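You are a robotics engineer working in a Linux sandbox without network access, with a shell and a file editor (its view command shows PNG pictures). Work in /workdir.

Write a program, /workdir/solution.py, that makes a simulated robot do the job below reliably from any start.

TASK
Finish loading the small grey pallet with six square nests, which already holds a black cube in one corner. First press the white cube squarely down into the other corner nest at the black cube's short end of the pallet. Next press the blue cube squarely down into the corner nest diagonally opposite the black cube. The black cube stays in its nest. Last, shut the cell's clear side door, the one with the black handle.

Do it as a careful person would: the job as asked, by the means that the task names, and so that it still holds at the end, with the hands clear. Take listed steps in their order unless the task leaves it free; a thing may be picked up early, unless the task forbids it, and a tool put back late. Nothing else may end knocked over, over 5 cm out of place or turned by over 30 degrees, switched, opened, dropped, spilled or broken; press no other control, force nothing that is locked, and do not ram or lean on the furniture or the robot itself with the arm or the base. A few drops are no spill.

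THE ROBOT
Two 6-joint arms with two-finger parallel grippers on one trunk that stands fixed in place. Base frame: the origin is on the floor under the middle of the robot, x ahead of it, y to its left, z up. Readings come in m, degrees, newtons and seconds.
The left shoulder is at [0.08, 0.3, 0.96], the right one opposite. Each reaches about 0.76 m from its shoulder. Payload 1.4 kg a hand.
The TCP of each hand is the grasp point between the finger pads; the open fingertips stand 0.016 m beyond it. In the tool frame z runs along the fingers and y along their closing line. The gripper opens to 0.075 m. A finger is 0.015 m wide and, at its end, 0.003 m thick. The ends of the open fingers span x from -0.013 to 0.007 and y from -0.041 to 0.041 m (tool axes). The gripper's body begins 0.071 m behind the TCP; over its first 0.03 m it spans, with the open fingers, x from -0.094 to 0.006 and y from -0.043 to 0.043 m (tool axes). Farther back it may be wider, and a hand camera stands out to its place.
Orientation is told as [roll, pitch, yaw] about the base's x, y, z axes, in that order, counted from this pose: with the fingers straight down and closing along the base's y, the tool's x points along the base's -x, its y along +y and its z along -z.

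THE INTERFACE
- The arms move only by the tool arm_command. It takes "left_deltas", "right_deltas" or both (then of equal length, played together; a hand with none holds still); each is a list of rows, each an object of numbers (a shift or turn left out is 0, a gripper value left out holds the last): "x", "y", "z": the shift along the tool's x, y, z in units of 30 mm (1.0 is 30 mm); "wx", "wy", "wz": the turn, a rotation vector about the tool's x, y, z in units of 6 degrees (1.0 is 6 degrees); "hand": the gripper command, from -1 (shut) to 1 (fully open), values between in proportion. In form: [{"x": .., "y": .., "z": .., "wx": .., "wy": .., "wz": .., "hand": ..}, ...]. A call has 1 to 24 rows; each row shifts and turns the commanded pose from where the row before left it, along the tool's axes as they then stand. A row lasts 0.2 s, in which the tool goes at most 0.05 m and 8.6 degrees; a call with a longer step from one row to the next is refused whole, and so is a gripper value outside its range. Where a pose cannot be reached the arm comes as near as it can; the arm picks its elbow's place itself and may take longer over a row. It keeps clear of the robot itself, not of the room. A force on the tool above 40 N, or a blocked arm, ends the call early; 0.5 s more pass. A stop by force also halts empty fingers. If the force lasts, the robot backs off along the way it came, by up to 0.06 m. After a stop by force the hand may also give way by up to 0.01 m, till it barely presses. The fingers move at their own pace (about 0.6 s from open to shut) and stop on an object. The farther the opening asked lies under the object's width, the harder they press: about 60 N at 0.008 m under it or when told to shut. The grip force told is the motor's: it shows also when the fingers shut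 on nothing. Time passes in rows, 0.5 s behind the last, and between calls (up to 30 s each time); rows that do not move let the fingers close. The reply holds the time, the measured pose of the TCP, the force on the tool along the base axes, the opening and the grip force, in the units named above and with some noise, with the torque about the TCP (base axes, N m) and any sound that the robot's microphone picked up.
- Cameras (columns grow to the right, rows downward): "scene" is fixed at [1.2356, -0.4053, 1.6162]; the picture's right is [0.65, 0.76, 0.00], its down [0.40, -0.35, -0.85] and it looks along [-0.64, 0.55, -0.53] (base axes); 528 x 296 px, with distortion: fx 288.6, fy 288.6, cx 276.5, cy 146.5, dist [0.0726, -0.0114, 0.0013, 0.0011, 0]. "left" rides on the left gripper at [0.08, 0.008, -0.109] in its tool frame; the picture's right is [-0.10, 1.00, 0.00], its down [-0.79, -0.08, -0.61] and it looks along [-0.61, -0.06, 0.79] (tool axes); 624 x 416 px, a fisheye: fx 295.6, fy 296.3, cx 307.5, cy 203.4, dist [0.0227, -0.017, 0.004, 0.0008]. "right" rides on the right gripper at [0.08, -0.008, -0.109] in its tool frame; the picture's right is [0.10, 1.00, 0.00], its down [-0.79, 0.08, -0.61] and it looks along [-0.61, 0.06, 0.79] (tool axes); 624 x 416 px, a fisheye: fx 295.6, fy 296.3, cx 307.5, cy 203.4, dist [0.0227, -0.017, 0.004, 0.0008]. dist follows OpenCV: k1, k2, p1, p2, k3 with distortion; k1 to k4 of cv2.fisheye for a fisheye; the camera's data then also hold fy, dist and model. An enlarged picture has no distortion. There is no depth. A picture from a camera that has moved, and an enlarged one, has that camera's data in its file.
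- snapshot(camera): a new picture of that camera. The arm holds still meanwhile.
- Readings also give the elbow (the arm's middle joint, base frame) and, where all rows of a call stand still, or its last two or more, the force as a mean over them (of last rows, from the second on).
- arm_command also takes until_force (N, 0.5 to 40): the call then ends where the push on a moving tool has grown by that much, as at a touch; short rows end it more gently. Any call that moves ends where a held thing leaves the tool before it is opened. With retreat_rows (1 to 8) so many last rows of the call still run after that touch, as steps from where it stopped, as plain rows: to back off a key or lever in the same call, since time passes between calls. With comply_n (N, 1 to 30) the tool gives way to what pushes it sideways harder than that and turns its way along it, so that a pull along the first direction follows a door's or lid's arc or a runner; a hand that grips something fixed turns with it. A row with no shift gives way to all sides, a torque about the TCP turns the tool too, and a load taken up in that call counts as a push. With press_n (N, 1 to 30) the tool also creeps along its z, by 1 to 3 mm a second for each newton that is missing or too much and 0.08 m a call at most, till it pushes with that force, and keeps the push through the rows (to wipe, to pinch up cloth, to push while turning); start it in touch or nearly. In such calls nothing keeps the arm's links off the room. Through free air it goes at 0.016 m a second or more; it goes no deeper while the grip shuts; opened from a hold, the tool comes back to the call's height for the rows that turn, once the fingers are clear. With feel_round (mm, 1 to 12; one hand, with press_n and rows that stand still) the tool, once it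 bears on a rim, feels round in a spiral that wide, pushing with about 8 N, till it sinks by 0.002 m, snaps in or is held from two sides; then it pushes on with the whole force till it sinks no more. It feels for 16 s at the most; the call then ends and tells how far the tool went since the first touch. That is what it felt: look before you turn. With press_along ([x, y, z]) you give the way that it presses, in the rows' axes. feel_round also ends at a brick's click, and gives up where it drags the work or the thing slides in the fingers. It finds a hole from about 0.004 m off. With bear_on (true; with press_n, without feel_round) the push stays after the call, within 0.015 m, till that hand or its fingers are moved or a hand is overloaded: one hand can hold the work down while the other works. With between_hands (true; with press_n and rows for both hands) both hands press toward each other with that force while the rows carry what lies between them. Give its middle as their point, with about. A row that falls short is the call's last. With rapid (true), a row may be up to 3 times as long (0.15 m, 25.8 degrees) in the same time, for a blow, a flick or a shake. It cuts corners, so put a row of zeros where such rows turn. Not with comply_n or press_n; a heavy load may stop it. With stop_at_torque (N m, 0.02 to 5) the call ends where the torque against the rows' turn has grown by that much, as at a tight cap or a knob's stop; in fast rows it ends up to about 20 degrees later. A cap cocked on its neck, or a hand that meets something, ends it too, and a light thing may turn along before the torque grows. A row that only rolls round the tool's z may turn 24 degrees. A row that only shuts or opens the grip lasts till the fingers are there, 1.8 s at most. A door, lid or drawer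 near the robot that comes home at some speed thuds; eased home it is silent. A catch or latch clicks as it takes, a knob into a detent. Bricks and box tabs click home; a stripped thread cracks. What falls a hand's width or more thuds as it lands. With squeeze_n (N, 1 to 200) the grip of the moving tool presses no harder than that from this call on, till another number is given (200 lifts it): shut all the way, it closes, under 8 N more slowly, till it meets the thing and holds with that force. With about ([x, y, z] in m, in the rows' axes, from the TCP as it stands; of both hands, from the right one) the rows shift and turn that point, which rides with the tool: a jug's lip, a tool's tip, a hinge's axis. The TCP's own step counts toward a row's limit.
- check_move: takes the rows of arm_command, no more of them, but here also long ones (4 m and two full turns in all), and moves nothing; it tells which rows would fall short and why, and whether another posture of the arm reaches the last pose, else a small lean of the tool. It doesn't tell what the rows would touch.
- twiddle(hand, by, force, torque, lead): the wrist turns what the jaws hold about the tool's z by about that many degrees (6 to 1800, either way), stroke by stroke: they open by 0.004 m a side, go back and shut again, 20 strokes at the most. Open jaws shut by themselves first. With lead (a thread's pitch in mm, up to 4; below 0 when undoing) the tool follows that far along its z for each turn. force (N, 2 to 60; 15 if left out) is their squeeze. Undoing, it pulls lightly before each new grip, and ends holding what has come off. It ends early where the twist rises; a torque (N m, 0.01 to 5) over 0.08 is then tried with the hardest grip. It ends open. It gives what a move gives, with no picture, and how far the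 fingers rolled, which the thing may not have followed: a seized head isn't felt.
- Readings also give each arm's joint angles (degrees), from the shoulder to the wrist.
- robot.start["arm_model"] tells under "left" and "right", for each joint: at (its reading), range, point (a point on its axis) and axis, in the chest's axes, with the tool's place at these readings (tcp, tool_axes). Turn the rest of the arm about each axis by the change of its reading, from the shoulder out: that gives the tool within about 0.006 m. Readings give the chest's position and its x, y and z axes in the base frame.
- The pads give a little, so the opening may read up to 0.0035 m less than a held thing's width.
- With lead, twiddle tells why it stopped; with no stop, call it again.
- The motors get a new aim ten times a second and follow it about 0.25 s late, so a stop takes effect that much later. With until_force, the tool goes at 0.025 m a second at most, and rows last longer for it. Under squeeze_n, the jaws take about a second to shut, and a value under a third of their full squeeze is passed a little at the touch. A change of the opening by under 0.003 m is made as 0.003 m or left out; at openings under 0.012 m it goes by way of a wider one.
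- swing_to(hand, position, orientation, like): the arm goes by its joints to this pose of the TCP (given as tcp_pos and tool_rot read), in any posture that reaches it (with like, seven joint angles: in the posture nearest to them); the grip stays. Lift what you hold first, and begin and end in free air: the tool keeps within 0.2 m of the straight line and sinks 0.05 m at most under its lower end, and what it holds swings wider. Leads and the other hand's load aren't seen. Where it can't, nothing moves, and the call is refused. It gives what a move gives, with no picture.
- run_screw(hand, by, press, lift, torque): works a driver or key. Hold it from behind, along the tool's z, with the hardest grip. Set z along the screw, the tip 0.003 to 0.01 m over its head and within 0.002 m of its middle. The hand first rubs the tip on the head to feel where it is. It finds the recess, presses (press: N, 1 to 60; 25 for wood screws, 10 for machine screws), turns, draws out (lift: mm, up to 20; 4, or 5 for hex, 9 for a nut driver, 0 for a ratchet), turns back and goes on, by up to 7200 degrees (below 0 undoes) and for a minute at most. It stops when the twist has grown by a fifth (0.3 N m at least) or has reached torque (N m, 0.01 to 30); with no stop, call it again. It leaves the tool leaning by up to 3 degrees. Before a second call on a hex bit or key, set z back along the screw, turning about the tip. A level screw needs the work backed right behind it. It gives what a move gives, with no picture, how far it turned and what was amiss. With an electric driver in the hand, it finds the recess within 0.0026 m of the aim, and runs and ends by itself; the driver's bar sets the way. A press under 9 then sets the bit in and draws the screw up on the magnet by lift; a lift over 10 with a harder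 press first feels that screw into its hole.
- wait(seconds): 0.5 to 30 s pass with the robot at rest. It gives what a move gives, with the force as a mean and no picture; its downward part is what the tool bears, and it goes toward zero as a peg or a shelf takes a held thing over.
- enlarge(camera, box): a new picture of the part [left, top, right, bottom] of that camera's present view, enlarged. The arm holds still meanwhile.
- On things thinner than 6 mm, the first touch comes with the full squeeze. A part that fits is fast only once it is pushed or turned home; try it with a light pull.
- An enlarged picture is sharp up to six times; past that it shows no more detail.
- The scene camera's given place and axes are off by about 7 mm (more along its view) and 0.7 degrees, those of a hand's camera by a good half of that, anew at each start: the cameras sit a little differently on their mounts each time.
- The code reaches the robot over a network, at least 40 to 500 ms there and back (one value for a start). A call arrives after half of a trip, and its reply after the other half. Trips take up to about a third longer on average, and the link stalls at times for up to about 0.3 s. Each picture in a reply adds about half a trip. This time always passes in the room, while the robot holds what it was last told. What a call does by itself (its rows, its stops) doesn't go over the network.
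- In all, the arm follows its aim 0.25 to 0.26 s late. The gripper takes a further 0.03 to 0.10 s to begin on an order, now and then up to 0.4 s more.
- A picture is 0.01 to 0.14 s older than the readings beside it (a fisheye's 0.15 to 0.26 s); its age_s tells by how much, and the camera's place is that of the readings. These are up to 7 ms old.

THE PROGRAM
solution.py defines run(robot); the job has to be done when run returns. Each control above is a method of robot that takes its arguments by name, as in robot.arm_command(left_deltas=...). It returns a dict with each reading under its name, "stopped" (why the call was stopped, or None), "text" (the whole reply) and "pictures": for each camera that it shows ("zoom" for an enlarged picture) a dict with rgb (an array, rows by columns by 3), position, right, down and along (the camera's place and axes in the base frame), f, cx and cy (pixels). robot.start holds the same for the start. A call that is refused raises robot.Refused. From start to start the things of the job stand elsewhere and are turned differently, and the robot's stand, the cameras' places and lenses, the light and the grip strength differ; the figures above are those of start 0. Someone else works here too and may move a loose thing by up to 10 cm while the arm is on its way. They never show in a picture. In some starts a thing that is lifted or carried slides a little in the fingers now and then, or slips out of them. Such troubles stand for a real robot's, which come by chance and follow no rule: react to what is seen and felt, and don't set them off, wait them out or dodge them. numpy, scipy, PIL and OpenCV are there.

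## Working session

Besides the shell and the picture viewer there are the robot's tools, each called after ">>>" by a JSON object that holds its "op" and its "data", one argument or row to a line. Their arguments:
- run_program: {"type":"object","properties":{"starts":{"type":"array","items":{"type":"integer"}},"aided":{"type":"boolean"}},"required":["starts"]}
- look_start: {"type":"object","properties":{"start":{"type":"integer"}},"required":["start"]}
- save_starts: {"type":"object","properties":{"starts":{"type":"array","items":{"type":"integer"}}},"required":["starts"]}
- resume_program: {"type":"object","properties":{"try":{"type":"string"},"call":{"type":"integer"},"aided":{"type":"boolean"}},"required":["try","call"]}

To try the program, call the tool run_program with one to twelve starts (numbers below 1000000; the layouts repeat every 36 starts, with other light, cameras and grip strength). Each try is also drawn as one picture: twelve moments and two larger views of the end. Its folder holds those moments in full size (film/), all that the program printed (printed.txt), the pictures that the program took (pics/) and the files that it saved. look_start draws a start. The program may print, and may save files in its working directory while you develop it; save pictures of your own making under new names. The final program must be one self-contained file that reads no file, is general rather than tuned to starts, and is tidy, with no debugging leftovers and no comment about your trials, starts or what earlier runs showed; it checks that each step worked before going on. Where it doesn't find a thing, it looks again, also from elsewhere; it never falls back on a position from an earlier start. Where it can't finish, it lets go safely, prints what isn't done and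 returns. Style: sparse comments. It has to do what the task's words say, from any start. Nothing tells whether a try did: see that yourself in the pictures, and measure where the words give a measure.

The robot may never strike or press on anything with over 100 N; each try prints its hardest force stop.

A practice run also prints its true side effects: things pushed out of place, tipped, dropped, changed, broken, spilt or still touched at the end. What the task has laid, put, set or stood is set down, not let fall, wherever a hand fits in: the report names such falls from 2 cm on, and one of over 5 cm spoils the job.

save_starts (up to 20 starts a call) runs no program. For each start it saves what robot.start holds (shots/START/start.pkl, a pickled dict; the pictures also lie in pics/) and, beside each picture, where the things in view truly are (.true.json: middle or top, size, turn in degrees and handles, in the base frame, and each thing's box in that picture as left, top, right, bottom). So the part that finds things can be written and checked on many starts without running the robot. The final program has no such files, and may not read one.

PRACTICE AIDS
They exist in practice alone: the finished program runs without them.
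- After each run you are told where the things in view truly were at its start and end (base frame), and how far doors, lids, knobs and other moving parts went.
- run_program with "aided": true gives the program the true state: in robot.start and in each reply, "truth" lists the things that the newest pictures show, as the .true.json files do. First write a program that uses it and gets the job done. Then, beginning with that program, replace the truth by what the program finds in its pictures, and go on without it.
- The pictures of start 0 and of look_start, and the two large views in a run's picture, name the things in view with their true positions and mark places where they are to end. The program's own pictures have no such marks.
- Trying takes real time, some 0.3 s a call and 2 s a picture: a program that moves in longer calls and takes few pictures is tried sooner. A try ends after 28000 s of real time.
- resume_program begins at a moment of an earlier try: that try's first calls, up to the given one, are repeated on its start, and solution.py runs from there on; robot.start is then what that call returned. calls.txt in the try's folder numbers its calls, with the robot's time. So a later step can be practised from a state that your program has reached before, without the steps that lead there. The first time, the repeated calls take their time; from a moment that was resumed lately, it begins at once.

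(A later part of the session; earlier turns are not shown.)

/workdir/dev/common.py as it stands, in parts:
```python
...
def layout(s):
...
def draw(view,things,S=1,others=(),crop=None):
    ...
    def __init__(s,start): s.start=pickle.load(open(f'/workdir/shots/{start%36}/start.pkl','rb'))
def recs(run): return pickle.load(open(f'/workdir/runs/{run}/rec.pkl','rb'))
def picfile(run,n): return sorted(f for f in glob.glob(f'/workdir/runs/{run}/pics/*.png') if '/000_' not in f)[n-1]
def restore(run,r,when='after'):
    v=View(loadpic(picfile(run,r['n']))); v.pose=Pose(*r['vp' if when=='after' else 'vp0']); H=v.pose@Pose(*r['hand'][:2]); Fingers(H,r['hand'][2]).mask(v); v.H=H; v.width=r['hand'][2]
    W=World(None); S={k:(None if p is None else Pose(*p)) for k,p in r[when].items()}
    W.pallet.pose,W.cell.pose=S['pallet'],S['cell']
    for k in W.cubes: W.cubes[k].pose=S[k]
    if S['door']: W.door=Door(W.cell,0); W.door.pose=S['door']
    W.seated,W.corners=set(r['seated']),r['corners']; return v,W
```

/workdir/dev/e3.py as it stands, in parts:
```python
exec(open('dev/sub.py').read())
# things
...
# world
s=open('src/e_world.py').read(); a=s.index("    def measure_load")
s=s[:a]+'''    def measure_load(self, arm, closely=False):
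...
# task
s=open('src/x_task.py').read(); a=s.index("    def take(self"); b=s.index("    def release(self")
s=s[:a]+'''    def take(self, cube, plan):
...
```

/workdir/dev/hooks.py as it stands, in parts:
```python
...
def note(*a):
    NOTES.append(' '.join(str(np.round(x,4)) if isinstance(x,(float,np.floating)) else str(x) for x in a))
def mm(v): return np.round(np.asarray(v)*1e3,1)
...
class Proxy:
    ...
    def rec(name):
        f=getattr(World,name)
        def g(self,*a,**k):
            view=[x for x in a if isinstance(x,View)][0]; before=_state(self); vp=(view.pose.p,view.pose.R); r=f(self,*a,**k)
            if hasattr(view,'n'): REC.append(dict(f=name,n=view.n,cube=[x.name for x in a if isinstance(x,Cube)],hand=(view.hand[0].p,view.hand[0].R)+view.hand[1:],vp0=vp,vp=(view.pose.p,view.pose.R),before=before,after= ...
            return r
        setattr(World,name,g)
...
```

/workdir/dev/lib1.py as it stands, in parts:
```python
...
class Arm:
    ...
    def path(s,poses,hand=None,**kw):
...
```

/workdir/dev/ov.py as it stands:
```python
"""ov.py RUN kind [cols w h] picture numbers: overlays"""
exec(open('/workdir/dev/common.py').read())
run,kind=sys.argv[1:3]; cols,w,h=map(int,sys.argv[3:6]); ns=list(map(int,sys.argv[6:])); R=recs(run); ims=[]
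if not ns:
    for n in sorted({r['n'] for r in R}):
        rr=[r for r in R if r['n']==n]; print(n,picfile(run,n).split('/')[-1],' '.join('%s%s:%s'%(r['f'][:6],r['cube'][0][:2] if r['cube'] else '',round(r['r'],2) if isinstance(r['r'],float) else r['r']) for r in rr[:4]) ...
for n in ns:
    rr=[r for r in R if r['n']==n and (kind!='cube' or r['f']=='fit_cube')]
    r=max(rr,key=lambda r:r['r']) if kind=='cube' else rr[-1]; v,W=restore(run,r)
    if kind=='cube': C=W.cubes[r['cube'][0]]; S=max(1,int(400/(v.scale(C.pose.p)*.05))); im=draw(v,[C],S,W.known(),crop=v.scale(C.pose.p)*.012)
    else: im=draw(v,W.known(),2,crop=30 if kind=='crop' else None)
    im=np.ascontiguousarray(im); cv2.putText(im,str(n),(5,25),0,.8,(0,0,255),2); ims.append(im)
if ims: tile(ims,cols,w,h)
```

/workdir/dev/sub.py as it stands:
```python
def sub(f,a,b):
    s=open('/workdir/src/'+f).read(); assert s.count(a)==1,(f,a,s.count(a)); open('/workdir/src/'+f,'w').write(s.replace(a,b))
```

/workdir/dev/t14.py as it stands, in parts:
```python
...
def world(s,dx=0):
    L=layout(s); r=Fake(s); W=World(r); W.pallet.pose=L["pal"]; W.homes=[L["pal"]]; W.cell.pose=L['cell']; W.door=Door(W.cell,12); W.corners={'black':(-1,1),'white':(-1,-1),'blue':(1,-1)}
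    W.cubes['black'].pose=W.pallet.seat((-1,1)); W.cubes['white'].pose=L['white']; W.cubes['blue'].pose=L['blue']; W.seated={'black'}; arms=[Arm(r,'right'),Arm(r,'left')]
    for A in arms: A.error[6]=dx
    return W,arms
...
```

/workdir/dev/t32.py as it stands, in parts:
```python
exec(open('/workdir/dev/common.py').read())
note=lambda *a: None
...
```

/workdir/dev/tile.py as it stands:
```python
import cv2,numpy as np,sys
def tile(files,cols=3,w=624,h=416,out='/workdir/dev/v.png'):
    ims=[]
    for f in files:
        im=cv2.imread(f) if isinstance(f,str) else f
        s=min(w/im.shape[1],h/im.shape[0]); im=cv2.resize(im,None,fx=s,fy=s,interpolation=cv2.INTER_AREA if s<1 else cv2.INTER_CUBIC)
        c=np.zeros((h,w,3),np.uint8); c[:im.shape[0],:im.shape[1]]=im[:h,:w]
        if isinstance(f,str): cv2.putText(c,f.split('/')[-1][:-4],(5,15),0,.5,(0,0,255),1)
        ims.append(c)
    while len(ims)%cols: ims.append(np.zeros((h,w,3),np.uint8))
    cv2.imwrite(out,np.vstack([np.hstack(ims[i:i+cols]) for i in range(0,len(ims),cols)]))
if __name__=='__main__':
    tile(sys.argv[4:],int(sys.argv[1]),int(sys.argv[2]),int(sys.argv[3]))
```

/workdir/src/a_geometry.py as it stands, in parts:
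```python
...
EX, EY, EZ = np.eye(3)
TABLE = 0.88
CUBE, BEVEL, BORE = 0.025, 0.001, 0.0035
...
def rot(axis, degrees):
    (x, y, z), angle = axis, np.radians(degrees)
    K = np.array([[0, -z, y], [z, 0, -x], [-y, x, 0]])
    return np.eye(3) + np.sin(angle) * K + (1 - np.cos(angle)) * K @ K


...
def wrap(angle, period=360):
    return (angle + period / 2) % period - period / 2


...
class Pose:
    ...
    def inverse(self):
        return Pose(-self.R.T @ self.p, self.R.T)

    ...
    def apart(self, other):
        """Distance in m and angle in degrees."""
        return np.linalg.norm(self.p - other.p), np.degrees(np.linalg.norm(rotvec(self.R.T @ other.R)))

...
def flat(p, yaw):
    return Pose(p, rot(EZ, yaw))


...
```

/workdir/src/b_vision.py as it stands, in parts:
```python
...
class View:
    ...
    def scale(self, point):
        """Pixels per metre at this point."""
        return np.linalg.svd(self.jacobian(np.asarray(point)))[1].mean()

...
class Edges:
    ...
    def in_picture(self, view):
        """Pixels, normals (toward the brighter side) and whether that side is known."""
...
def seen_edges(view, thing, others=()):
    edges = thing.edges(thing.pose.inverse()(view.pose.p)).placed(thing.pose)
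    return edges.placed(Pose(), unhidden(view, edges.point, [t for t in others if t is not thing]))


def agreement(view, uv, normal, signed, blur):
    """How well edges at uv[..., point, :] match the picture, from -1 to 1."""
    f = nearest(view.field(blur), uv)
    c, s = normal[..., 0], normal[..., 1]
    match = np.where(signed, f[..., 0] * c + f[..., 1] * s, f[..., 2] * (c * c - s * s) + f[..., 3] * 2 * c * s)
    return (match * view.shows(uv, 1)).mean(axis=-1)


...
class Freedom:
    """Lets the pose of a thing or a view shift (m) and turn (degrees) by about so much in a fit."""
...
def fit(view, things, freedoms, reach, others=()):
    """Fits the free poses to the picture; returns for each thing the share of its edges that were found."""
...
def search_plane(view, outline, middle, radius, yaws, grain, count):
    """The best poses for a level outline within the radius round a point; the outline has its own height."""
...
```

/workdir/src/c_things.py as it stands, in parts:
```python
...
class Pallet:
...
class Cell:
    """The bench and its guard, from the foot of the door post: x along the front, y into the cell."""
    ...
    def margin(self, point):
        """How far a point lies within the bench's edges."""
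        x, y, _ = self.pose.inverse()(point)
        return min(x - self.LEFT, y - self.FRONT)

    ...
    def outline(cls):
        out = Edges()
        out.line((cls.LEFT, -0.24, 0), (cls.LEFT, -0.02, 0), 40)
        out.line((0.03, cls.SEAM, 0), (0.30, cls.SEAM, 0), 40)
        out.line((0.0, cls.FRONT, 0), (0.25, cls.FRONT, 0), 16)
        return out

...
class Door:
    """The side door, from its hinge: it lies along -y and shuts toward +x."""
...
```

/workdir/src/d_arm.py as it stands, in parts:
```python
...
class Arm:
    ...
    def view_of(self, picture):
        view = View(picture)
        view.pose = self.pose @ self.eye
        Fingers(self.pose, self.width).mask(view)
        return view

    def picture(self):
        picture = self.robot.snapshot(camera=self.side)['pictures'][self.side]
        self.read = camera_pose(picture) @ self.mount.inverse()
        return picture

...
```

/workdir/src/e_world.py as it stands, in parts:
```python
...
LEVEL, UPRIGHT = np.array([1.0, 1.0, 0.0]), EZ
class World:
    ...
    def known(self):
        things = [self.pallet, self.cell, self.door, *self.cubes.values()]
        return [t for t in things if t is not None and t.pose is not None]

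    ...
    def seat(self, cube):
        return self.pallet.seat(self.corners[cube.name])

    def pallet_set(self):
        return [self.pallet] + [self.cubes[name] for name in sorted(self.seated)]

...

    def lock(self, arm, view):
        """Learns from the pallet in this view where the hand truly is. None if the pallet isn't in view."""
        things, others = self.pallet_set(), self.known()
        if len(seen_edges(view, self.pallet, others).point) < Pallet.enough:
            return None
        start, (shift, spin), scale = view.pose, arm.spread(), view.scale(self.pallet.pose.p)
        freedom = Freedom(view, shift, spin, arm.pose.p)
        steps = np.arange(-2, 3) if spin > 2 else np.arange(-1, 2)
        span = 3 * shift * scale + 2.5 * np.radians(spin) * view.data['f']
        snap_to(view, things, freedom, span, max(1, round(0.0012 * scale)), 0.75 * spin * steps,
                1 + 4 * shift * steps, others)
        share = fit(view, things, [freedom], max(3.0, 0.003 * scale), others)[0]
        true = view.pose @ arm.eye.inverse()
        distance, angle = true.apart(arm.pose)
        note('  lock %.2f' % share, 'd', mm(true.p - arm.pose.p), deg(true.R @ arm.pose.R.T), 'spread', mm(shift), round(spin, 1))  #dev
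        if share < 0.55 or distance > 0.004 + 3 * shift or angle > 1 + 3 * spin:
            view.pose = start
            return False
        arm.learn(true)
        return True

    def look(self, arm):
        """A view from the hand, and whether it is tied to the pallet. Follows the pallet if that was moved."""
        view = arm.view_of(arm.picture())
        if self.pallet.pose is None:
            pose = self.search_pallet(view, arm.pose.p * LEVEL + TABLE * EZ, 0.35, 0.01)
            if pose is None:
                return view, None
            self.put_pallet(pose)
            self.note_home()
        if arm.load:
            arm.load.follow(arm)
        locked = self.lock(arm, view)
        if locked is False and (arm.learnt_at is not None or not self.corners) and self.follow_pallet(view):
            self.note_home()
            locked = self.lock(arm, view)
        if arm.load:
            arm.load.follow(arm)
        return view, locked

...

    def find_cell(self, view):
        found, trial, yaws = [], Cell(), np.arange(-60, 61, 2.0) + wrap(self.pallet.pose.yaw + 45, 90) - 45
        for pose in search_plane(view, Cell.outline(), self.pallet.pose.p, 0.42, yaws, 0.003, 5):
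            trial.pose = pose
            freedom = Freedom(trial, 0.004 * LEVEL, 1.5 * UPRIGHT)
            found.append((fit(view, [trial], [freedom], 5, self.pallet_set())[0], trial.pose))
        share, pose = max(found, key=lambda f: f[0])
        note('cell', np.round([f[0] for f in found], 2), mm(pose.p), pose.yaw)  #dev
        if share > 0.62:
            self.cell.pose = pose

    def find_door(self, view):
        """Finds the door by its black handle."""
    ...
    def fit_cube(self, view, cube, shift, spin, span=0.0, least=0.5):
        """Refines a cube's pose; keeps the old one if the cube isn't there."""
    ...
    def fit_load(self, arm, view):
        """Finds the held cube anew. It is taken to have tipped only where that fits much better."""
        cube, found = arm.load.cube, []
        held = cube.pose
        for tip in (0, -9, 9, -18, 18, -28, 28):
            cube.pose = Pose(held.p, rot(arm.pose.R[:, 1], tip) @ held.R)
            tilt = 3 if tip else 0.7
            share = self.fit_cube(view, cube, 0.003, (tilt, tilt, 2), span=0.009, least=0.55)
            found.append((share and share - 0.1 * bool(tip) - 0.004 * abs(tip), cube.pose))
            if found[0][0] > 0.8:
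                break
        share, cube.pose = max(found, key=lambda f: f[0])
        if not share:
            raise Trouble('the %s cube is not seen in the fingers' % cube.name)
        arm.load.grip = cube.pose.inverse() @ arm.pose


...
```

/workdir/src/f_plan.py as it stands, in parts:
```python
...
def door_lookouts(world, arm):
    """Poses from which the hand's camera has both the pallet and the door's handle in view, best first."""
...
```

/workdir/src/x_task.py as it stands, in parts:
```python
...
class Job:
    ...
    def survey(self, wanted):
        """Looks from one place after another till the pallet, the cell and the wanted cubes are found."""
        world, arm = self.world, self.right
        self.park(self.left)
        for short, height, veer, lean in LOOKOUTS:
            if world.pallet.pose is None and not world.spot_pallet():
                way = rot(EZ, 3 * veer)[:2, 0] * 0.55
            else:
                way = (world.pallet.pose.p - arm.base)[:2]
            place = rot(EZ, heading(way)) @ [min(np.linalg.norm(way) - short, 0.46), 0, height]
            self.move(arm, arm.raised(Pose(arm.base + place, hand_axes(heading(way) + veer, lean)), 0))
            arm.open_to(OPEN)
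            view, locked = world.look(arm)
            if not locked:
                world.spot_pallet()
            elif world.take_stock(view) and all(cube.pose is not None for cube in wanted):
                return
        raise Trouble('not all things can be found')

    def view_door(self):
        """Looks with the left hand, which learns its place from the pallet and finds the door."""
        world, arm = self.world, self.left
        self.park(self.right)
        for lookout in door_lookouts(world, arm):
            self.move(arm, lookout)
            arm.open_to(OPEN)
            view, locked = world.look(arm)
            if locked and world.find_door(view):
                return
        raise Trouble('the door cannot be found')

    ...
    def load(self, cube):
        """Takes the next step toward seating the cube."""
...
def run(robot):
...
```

View /workdir/dev/v.png

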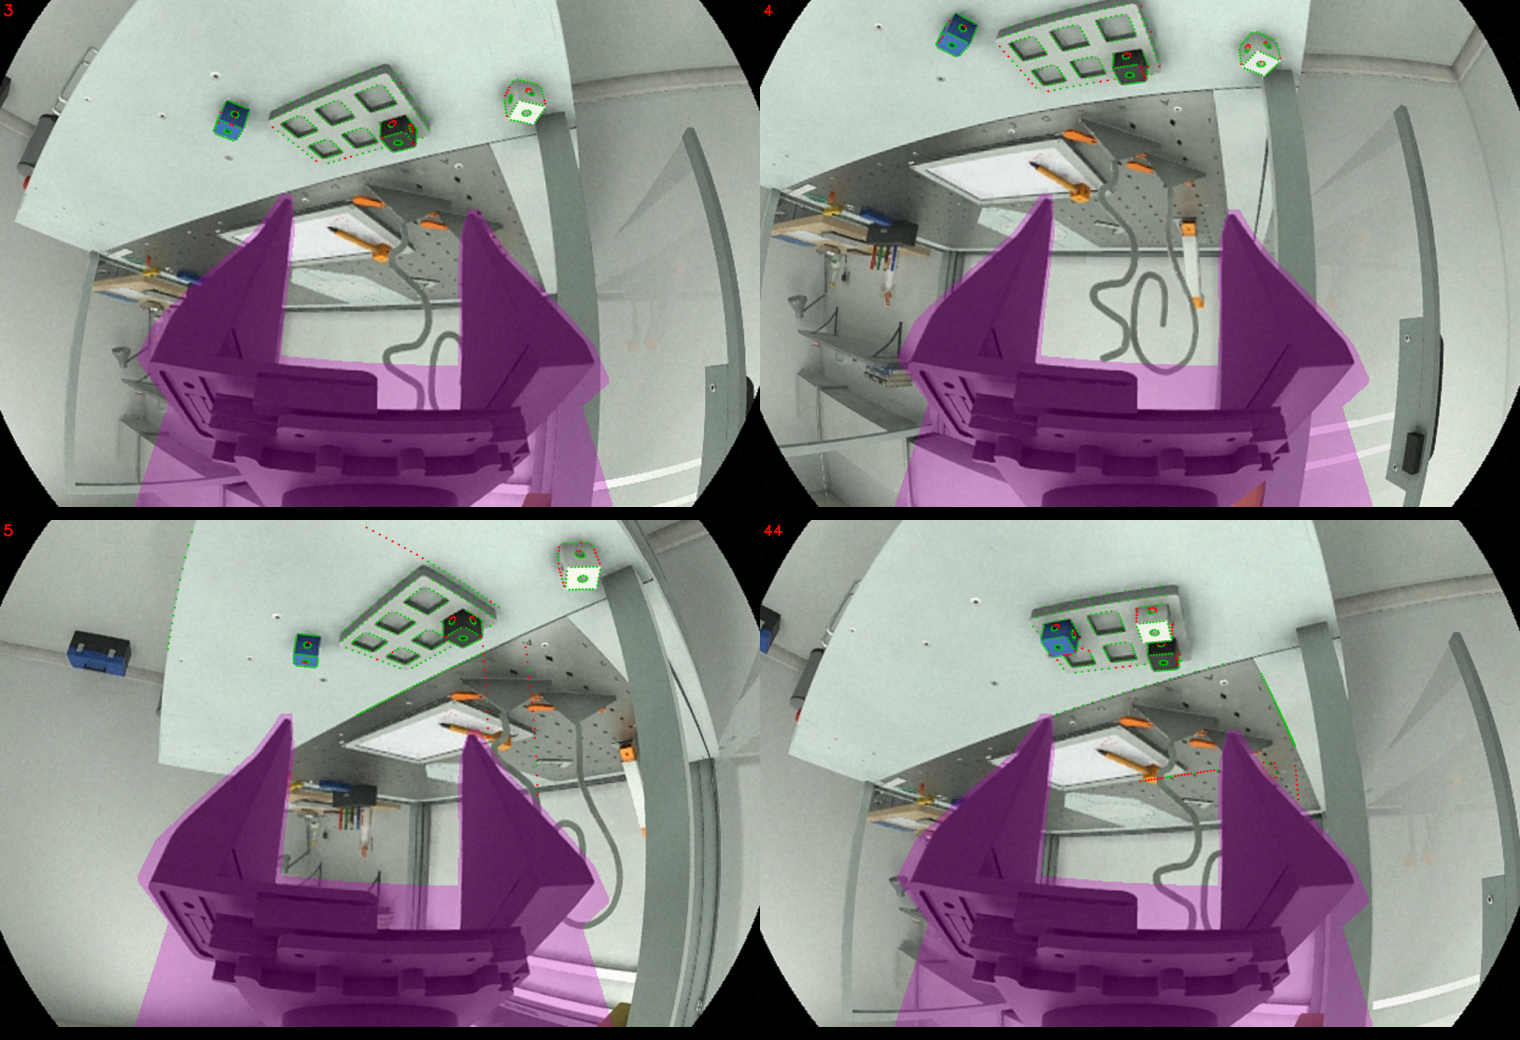

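```bash
cd /workdir && cat > /tmp/e.py <<'E'
exec(open('dev/sub.py').read())
sub('e_world.py',"""        found, trial, yaws = [], Cell(), np.arange(-60, 61, 2.0) + wrap(self.pallet.pose.yaw + 45, 90) - 45
        for pose in search_plane(view, Cell.outline(), self.pallet.pose.p, 0.42, yaws, 0.003, 5):
            trial.pose = pose
            freedom = Freedom(trial, 0.004 * LEVEL, 1.5 * UPRIGHT)
            found.append((fit(view, [trial], [freedom], 5, self.pallet_set())[0], trial.pose))
""","""        def match(cell):
            edges = seen_edges(view, cell, self.pallet_set())
            return agreement(view, *edges.in_picture(view), 3) if len(edges.point) > Cell.enough else 0

        guesses = search_plane(view, Cell.outline(), self.pallet.pose.p, 0.42, np.arange(-110, 40, 2.0), 0.003, 8)
        cells = [Cell(pose @ Pose(slide * EX)) for pose in guesses for slide in np.arange(-0.3, 0.3, 0.004)]
        cells = [cell for cell in cells if cell.margin(self.pallet.pose.p) > 0.03]
        found = [(0, None)]
        for cell in sorted(cells, key=match)[-8:]:
            freedom = Freedom(cell, 0.004 * LEVEL, 1.5 * UPRIGHT)
            found.append((fit(view, [cell], [freedom], 5, self.pallet_set())[0], cell.pose))
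""")
sub('e_world.py',"""        note('cell', np.round([f[0] for f in found], 2), mm(pose.p), pose.yaw)  #dev
        if share > 0.62:""","""        note('cell', np.round([f[0] for f in found], 2), pose and mm(pose.p), pose and pose.yaw)  #dev
        if share > 0.75:""")
E
python3 /tmp/e.py; cat > dev/t33.py <<'E'
exec(open('/workdir/dev/common.py').read())
from multiprocessing import Pool
def one(run):
    s=int(run.split('start')[1].split('_')[0]); L=layout(s); out=[]; rr=[r for r in recs(run) if r['f']=='find_cell']
    if not rr: return ''
    true=Pose(*rr[0]['before']['pallet']); true=min((true@flat((0,0,0),a)@L['pal'].inverse()@L['cell'] for a in (0,180)),key=lambda p:p.apart(L['cell'])[0])
    for r in rr[:8]:
        v,W=restore(run,r,'before'); W.cell.pose=None; t=time.time(); W.find_cell(v); sh=[float(x) for x in NOTES[-1].split('[')[1].split(']')[0].split()]
        out.append('%.2f:%s'%(max(sh),'-' if W.cell.pose is None else '%.0f'%(1e3*W.cell.pose.apart(true)[0])))
    return run[2:].replace('start','')+' '+' '.join(out)+' %.1fs'%(time.time()-t)
runs=[r for r in sorted(os.listdir('/workdir/runs')) if r[:3]>=sys.argv[1] and os.path.exists(f'/workdir/runs/{r}/rec.pkl')]
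with Pool(os.cpu_count()) as p: print(' | '.join(p.map(one,runs)))
E
nproc; time python3 dev/t33.py 026
```

```text
2
6_1 0.97:1 0.97:4 1.3s | 6_28 0.87:1 0.90:1 0.89:4 1.3s | 6_52 0.64:- 0.97:1 0.76:2 0.82:4 1.3s | 6_55 0.95:1 0.92:2 1.2s | 6_62 0.96:2 0.98:5 0.98:5 1.2s | 6_8 0.95:1 0.95:2 1.3s | 8_39 0.93:0 0.94:3 1.2s | 8_46 0.93:1 0.92:3 1.2s | 8_52 0.83:1 0.84:1 0.79:3 1.3s | 8_54 0.91:0 0.90:1 1.2s | 8_61 1.00:2 0.84:7 1.2s | 8_62 0.96:1 0.98:4 1.2s | 8_65 0.98:2 0.92:3 1.2s | 8_70 0.89:1 1.00:1 1.3s | 9_220 0.95:1 0.90:2 1.3s | 9_221 0.96:1 1.00:1 1.1s | 9_222 0.97:1 0.93:1 1.2s | 9_227 0.91:0 0.93:1 0.91:1 0.94:8 0.94:9 1.2s | 9_228 0.93:0 0.95:1 1.2s | 9_230 0.98:2 0.96:4 1.2s | 9_231 0.88:2 0.91:1 1.2s | 9_233 0.93:2 0.88:2 0.89:2 0.88:2 0.90:2 0.89:2 0.90:2 0.88:2 1.1s | 9_237 0.88:1 0.90:1 1.2s | 9_239 1.00:1 0.97:2 1.2s | 9_240 0.96:1 0.98:1 1.2s | 9_243 0.90:2 0.99:4 1.2s | 0_224 0.93:2 0.88:4 1.2s | 0_227 0.90:1 0.91:1 1.2s | 0_232 0.82:1 0.85:1 0.86:3 1.2s | 0_233 0.91:2 0.98:4 1.1s | 0_244 0.88:1 0.93:1 0.93:2 1.2s | 0_246 0.99:1 0.90:1 0.92:1 0.96:1 0.96:2 0.98:1 0.93:1 0.96:1 1.0s | 0_250 0.93:1 0.92:0 1.2s | 0_263 0.91:1 0.92:1 0.93:3 1.2s
real	1m3.561s
user	1m47.257s
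sys	0m1.941s
```

```bash
cd /workdir && cat > dev/t34.py <<'E'
sys_argv=None
exec(open('/workdir/dev/t14.py').read().split("if __name__")[0])
for s in range(36):
    W,arms=world(s); A=arms[1]; out=[]
    for n in ('white','blue'): W.cubes[n].pose=W.seat(W.cubes[n])
    for d in (None,12,0):
        W.door=None if d is None else Door(W.cell,d); lk=door_lookouts(W,A); out.append('%d:%s'%(len(lk),'%.2f'%np.linalg.norm((lk[0]@A.eye).p-W.pallet.pose.p) if lk else ''))
    print(s,mm(W.cell.pose.p[:2]).round(),*out,end=' | ')
E
python3 dev/t34.py
```

```text
0 [578.  76.] 5:0.72 5:0.62 5:0.56 | 1 [648. -66.] 5:0.83 5:0.65 5:0.64 | 2 [ 578. -136.] 5:0.85 5:0.65 5:0.60 | 3 [578.  76.] 5:0.73 5:0.62 5:0.55 | 4 [578.  76.] 5:0.72 5:0.62 5:0.55 | 5 [614.  40.] 5:0.74 5:0.56 5:0.56 | 6 [578.  76.] 5:0.70 5:0.58 5:0.52 | 7 [578.  76.] 5:0.73 5:0.61 5:0.55 | 8 [614. 110.] 5:0.67 5:0.57 5:0.54 | 9 [614.  40.] 5:0.77 5:0.60 5:0.60 | 10 [578.  76.] 5:0.70 5:0.58 5:0.53 | 11 [578.  76.] 5:0.72 5:0.62 5:0.55 | 12 [578.  76.] 5:0.72 5:0.62 5:0.56 | 13 [578.  76.] 5:0.70 5:0.58 5:0.53 | 14 [614. 110.] 5:0.66 5:0.55 5:0.52 | 15 [578.  76.] 5:0.69 5:0.58 5:0.52 | 16 [578. 218.] 5:0.60 5:0.52 5:0.52 | 17 [ 578. -136.] 5:0.87 5:0.67 5:0.62 | 18 [578.  76.] 5:0.73 5:0.62 5:0.55 | 19 [648.  76.] 5:0.73 5:0.59 5:0.58 | 20 [578.  76.] 5:0.70 5:0.58 5:0.53 | 21 [578.  76.] 5:0.70 5:0.59 5:0.53 | 22 [578. 146.] 5:0.70 5:0.54 5:0.53 | 23 [578. 146.] 5:0.66 5:0.51 5:0.45 | 24 [578. 146.] 5:0.69 5:0.54 5:0.52 | 25 [648.  76.] 5:0.74 5:0.61 5:0.60 | 26 [648. -66.] 5:0.85 5:0.68 5:0.67 | 27 [614.  40.] 5:0.77 5:0.60 5:0.60 | 28 [578.  76.] 5:0.69 5:0.58 5:0.52 | 29 [614.  40.] 5:0.74 5:0.57 5:0.56 | 30 [ 578. -136.] 5:0.83 5:0.67 5:0.62 | 31 [578. 146.] 5:0.70 5:0.54 5:0.52 | 32 [578.  76.] 5:0.73 5:0.61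 5:0.55 | 33 [578.  76.] 5:0.72 5:0.62 5:0.55 | 34 [578. 146.] 5:0.66 5:0.56 5:0.44 | 35 [578.  76.] 5:0.70 5:0.59 5:0.53 | 
```

```bash
cd /workdir && sed -i 's/if share > 0.75:\n            self.cell/XX/' src/e_world.py && python3 - <<'E'
exec(open('/workdir/dev/sub.py').read())
sub('e_world.py',"""        if share > 0.75:
            self.cell""","""        if share > 0.72:
            self.cell""")
E
python3 dev/ov.py 030_start233 full 2 760 520 | cut -c1-70 | tail -42 | head -10; tail -22 runs/030_start233/notes.txt | cut -c1-120
```

```text
37 101_zoom.png fit_cubl:0.94
38 105_right.png lock:True find_c:None fit_cuwh:0.77 fit_cubl:0.79
39 108_left.png lock:None
40 111_left.png lock:None
41 113_left.png lock:None
42 115_left.png lock:None
43 117_left.png lock:None
44 120_left.png lock:None
45 122_left.png lock:None
46 124_left.png lock:None
  [148] snapshot left
route 352.0 (0.048, 0, 0)
  [150] snapshot left
route 355.7 (0.048, 0, 0)
  [152] snapshot left
route 416.4 (0.048, 0, 0)
  [154] snapshot left
route 457.0 (0.048, 0, 0)
  [156] snapshot left
TROUBLE the door cannot be found
route 409.5 (0.048, 0, 0)
  [158] snapshot left
route 352.0 (0.048, 0, 0)
  [160] snapshot left
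route 356.2 (0.048, 0, 0)
  [162] snapshot left
route 416.7 (0.048, 0, 0)
  [164] snapshot left
route 454.1 (0.048, 0, 0)
  [166] snapshot left
TROUBLE the door cannot be found
route 441.2 (0.048, 0, 0)
```

```bash
cd /workdir && python3 dev/ov.py 030_start233 full 2 700 470 39 40 41 43
```

```text
(no output)
```

View /workdir/dev/v.png

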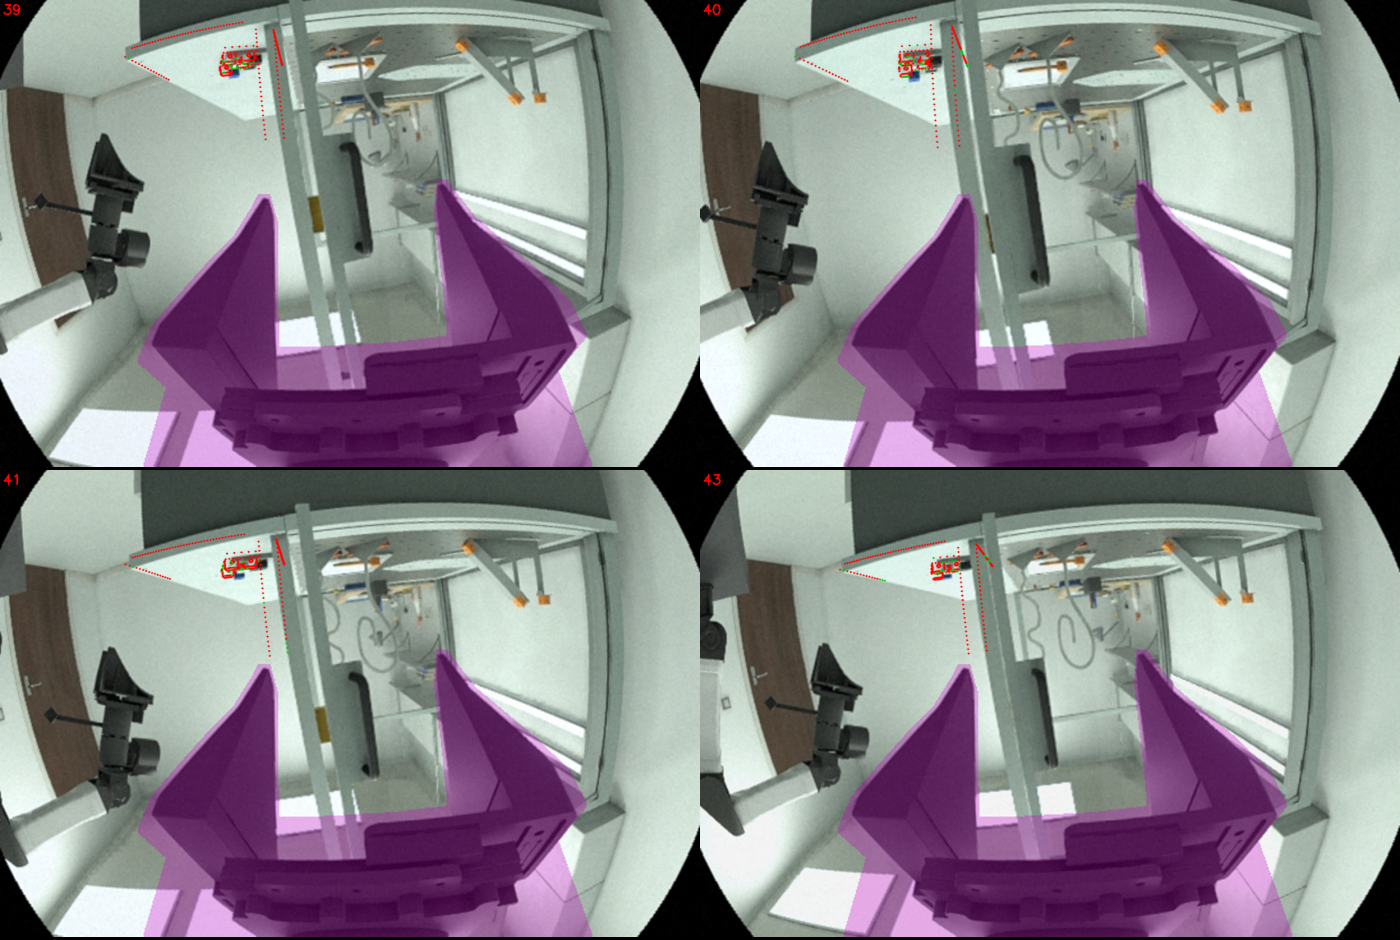

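```bash
cd /workdir && cat > /tmp/e.py <<'E'
exec(open('dev/sub.py').read())
sub('e_world.py','''    def lock(self, arm, view):
        """Learns from the pallet in this view where the hand truly is. None if the pallet isn't in view."""
        things, others = self.pallet_set(), self.known()
        if len(seen_edges(view, self.pallet, others).point) < Pallet.enough:
            return None
''','''    def lock(self, arm, view, things):
        """Learns from these landmarks where the hand truly is. None if the first of them isn't in view."""
        others = self.known()
        if len(seen_edges(view, things[0], others).point) < things[0].enough:
            return None
''')
sub('e_world.py',"""        locked = self.lock(arm, view)
        if locked is False""","""        locked = self.lock(arm, view, self.pallet_set())
        if locked is False""")
sub('e_world.py',"""            locked = self.lock(arm, view)
""","""            locked = self.lock(arm, view, self.pallet_set())
""")
sub('x_task.py','''        """Looks with the left hand, which learns its place from the pallet and finds the door."""''','''        """Looks with the left hand, which learns its place from the bench and finds the door."""''')
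sub('x_task.py',"""            view, locked = world.look(arm)
            if locked and world.find_door(view):""","""            view = arm.view_of(arm.picture())
            if world.lock(arm, view, [world.cell] + world.pallet_set()) and world.find_door(view):""")
E
python3 /tmp/e.py; cat > dev/t35.py <<'E'
exec(open('/workdir/dev/common.py').read())
from multiprocessing import Pool
class Stub:
    def __init__(s,v,first): s.pose=v.H; s.eye=v.H.inverse()@v.pose; s.first=first
    def spread(s): return (0.012,4) if s.first else (0.005,0.8)
    def learn(s,t): s.true=t
def one(run):
    out=[]; R=recs(run); rr=[r for r in R if r['f']=='lock' and r['hand'][3]=='left' and r['vp'][0][2]>1.0]; first=True
    for r in rr[:5]:
        v,W=restore(run,r,'before'); A=Stub(v,first); first&=not r['r']; NOTES.clear()
        ok=W.lock(A,v,[W.cell]+W.pallet_set()); old=[x for x in R if x['f']=='find_door' and x['n']==r['n']]
        o='%s'%(ok if ok is None else NOTES[-1].split()[1])
        if ok and r['r']: o+=' d%.0f'%(1e3*v.pose.apart(Pose(*r['vp']))[0])
        if ok: W.door=None; o+=' %.1f'%W.door.angle if W.find_door(v) else ' nodoor'
        if old and old[0]['r']: o+='(%.1f)'%wrap(Pose(*old[0]['after']['cell']).yaw-Pose(*old[0]['after']['door']).yaw)
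        out.append(o)
    return run[2:].replace('start','')+' '+', '.join(out)
runs=[r for r in sorted(os.listdir('/workdir/runs')) if r[:3]>=sys.argv[1] and os.path.exists(f'/workdir/runs/{r}/rec.pkl')]
with Pool(os.cpu_count()) as p: print('\n'.join(p.map(one,runs)))
E
python3 dev/t35.py 026
```

```text
6_1 0.73 12.0, 0.65 d6 12.0(11.4), 0.90 d2 0.1(-0.3)
6_28 0.90 d9 nodoor(1.5), 0.91 d4 0.0(0.0)
6_52 0.72 d2 nodoor, 0.86 d3 12.2(12.0), 0.68 d2 12.0(12.1), 0.74 d3 0.1(0.2)
6_55 0.92 d12 nodoor, 0.64 12.3, 0.53(12.5), 0.89 d8 0.2(0.7)
6_62 0.73 11.9, 0.73 11.9, 0.62 d8 12.0(11.5), 0.87 d5 -0.0(-0.5)
6_8 0.95 d7 12.0(12.4), 0.89 d6 0.2(0.5)
8_39 0.65 d7 12.0(10.7), 0.81 d7 0.2(0.2)
8_46 0.99 d6 11.7(12.3), 0.80 d2 0.2(0.4)
8_52 0.87 d3 11.8(12.0), 0.92 d4 12.0(11.9), 0.94 d3 0.0(0.0)
8_54 0.66 d3 12.0(11.6), 0.86 d3 0.1(0.3)
8_61 0.88 d9 11.9(12.0), 0.85 d5 0.2(0.4)
8_62 0.73 d3 11.9, 0.73 11.8, 0.58 d7 11.2(11.3), 0.88 d3 0.2(-0.1)
8_65 0.96 11.8, 0.88 d11 12.0(11.5), 0.87 d4 0.1(0.0)
8_70 0.91 d11 12.0(12.2), 0.76 d4 0.2(0.4)
9_220 0.71 12.0, 0.61 d3 11.9(11.8), 0.83 d5 0.2(0.4)
9_221 0.96 11.9, 0.62 11.6, 0.77 11.9, 0.88 d1 12.0(12.2), 0.92 d2 0.1(0.1)
9_222 0.69 d4 12.1(11.6), 0.88 d3 0.2(0.2)
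9_227 0.67 d13 12.1(13.8), 0.48(0.8)
9_228 0.62 d8 12.0(12.6), 0.87 d6 0.1(0.6)
9_230 0.91 d6 12.0(12.4), 0.90 d4 0.1(0.4)
9_231 0.73 d10 12.1(12.9), 0.88 d2 0.2(0.5)
9_233 
9_237 0.98 d12 12.0(12.2), 0.90 d3 0.1(0.2)
9_239 0.83 d6 12.0(12.5), 0.67 d2 0.2(0.4)
9_240 0.87 d3 12.0(12.0), 0.88 d5 0.2(0.3)
9_243 0.72 d4 12.0(11.9), 0.90 d3 nodoor, 0.90 d3 0.1(0.3)
0_224 0.86 d8 11.9(11.0), 0.92 d6 0.1(0.1)
0_227 0.66 11.9, 0.46(12.4), 0.82 d4 0.3(0.5)
0_232 0.82 d2 11.9(12.0), 0.82 d2 12.0(12.0), 0.84 d1 0.1(0.2)
0_233 0.89 12.1, 0.62 12.6, 0.79 12.4, 0.77 12.3, 0.77 11.9
0_244 0.71 d5 11.9(11.8), 0.89 d3 0.1(0.2)
0_246 0.34, 0.32, 0.34, 0.29, 0.34
0_250 0.91 12.0, 0.90 d7 12.0(12.0), 0.91 d4 0.1(0.3)
0_263 0.85 d16 11.8(12.3), 0.81 d4 0.2(0.3)
```

```bash
cd /workdir && python3 dev/ov.py 030_start244 cube 2 600 500 | grep zoom | cut -c1-90; cat > dev/t36.py <<'E'
exec(open('/workdir/dev/common.py').read())
run=sys.argv[1]; ims=[]
for a in sys.argv[2:]:
    n,i=map(int,a.split(':')); r=[r for r in recs(run) if r['n']==n and r['f']=='fit_cube'][i]; v,W=restore(run,r); C=W.cubes[r['cube'][0]]
    S=max(1,int(400/(v.scale(C.pose.p)*.05))); ims.append(np.ascontiguousarray(draw(v,[C],S,W.known(),crop=v.scale(C.pose.p)*.012)))
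tile(ims,len(ims),450,450)
E
```

```text
6 016_zoom.png fit_cuwh:0.79
12 035_zoom.png fit_cuwh:0.81
16 044_zoom.png fit_cuwh:0.74 fit_cuwh:0.82 fit_cuwh:1.0 fit_cuwh:0.0
18 049_zoom.png fit_cuwh:0.77 fit_cuwh:0.95 fit_cuwh:0.74 fit_cuwh:0.0
22 064_zoom.png fit_cuwh:0.79
25 072_zoom.png fit_cubl:0.8
29 080_zoom.png fit_cubl:1.0
31 084_zoom.png fit_cubl:0.77 fit_cubl:0.59 fit_cubl:0.94 fit_cubl:0.0
37 104_zoom.png fit_cubl:0.88
41 112_zoom.png fit_cubl:0.97
43 116_zoom.png fit_cubl:1.0
47 129_zoom.png fit_cubl:0.72
```

```bash
cd /workdir && python3 dev/t36.py 030_start244 29:0 31:0 31:2 16:2; grep -A6 "enlarge right" runs/030_start244/notes.txt | grep -B1 -A3 "white 0.7[47]" | head -20
```

```text
  [33] enlarge right
  fit white 0.74 [0.6 0.5 0.4] [-0.1  0.2 -0. ]
  fit white 0.82 [1.3 0.7 1.7] [-0.3  1.6  0. ]
  fit white 1.00 [ 1.6  0.7 -1.7] [ 0.1 -1.  -0.1]
  fit white 0.45 [-0.3  0.5  3.2] [-0.9  2.4  0.2]
--
  [36] enlarge right
  fit white 0.77 [-0. -0. -0.] [-0.  -0.1 -0. ]
  fit white 0.95 [-0.2 -0.1  1.7] [-0.2  0.4  0. ]
  fit white 0.74 [ 1.   1.1 -1.6] [-0.2 -0.1  0. ]
  fit white 0.49 [-1.1 -1.1  2.8] [-1.1  1.2  0. ]
  fit white 0.62 [ 0.7  0.7 -3.4] [ 0.9 -0.8 -0.1]
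  fit white 0.17 [-1.5  1.6 -4.5] [ 0.8  0.7 -0.1]
```

View /workdir/dev/v.png

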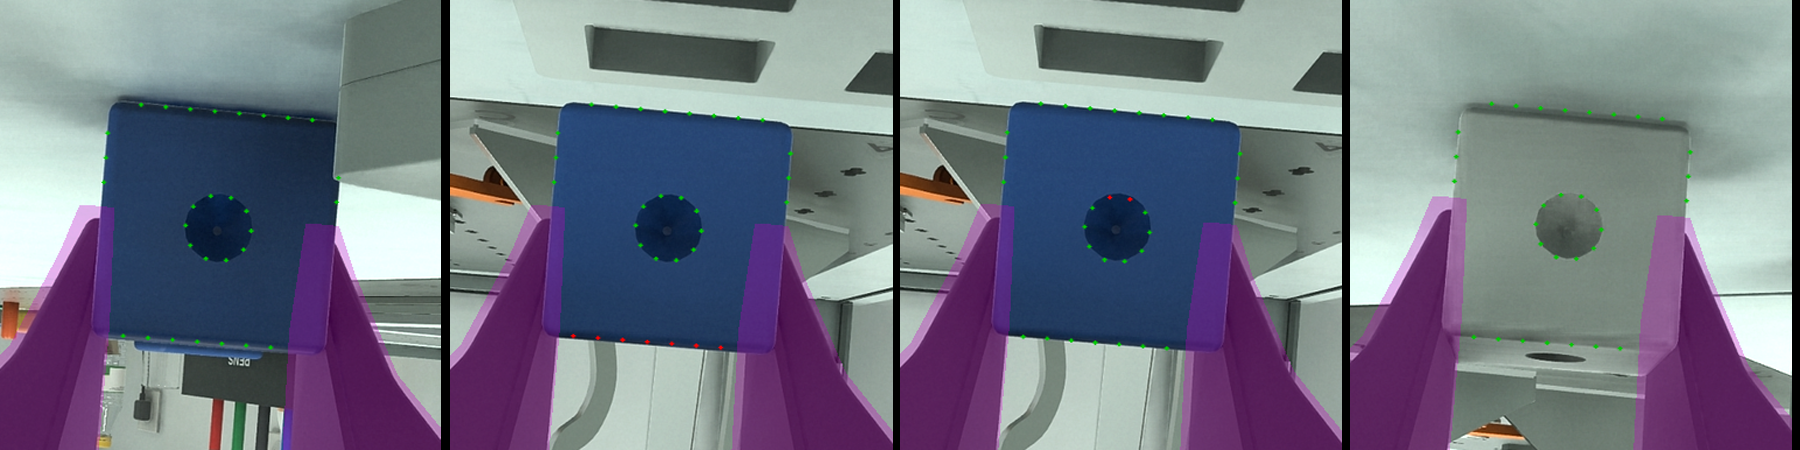

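```bash
cd /workdir && cat > /tmp/e.py <<'E'
exec(open('dev/sub.py').read())
sub('e_world.py','''        """Finds the held cube anew. It is taken to have tipped only where that fits much better."""
        cube, found = arm.load.cube, []
        held = cube.pose
        for tip in (0, -9, 9, -18, 18, -28, 28):
            cube.pose = Pose(held.p, rot(arm.pose.R[:, 1], tip) @ held.R)
            tilt = 3 if tip else 0.7
            share = self.fit_cube(view, cube, 0.003, (tilt, tilt, 2), span=0.009, least=0.55)
            found.append((share and share - 0.1 * bool(tip) - 0.004 * abs(tip), cube.pose))
            if found[0][0] > 0.8:
                break
        share, cube.pose = max(found, key=lambda f: f[0])
''','''        """Finds the held cube anew. It is taken to have tipped only where that fits better than a slide."""
        cube, held = arm.load.cube, arm.load.cube.pose
        share = self.fit_cube(view, cube, 0.003, (0.7, 0.7, 2), span=0.009, least=0.55)
        found, slide = [(share, cube.pose)], abs(cube.pose.p[2] - held.p[2]) if share else 1.0
        if share < 0.85 and slide > 0.001 and held.p[2] > TABLE + CUBE / 2 + 0.003:
            for tip in (-9, 9, -18, 18, -28, 28):
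                cube.pose = Pose(held.p, rot(arm.pose.R[:, 1], tip) @ held.R)
                share = self.fit_cube(view, cube, 0.003, (3, 3, 2), span=0.009, least=0.55)
                if share and abs(cube.pose.p[2] - held.p[2]) < slide:
                    found.append((share - 0.1 - 0.004 * abs(tip), cube.pose))
        share, cube.pose = max(found, key=lambda f: f[0])
''')
E
python3 /tmp/e.py; cat dev/sub.py; grep -n "slid\|slip" -i dev/*.py | head
```

```text
def sub(f,a,b):
    s=open('/workdir/src/'+f).read(); assert s.count(a)==1,(f,a,s.count(a)); open('/workdir/src/'+f,'w').write(s.replace(a,b))
dev/e1.py:11:    """Where to slide the pallet, by the cube held in it, if that makes this cube's nest much easier to reach."""
dev/e3.py:208:        """Slides the pallet a little nearer, by the cube held in it, if the next nest is hard to reach."""
dev/x5.py:16:    # C: slide the blue cube by its top
```

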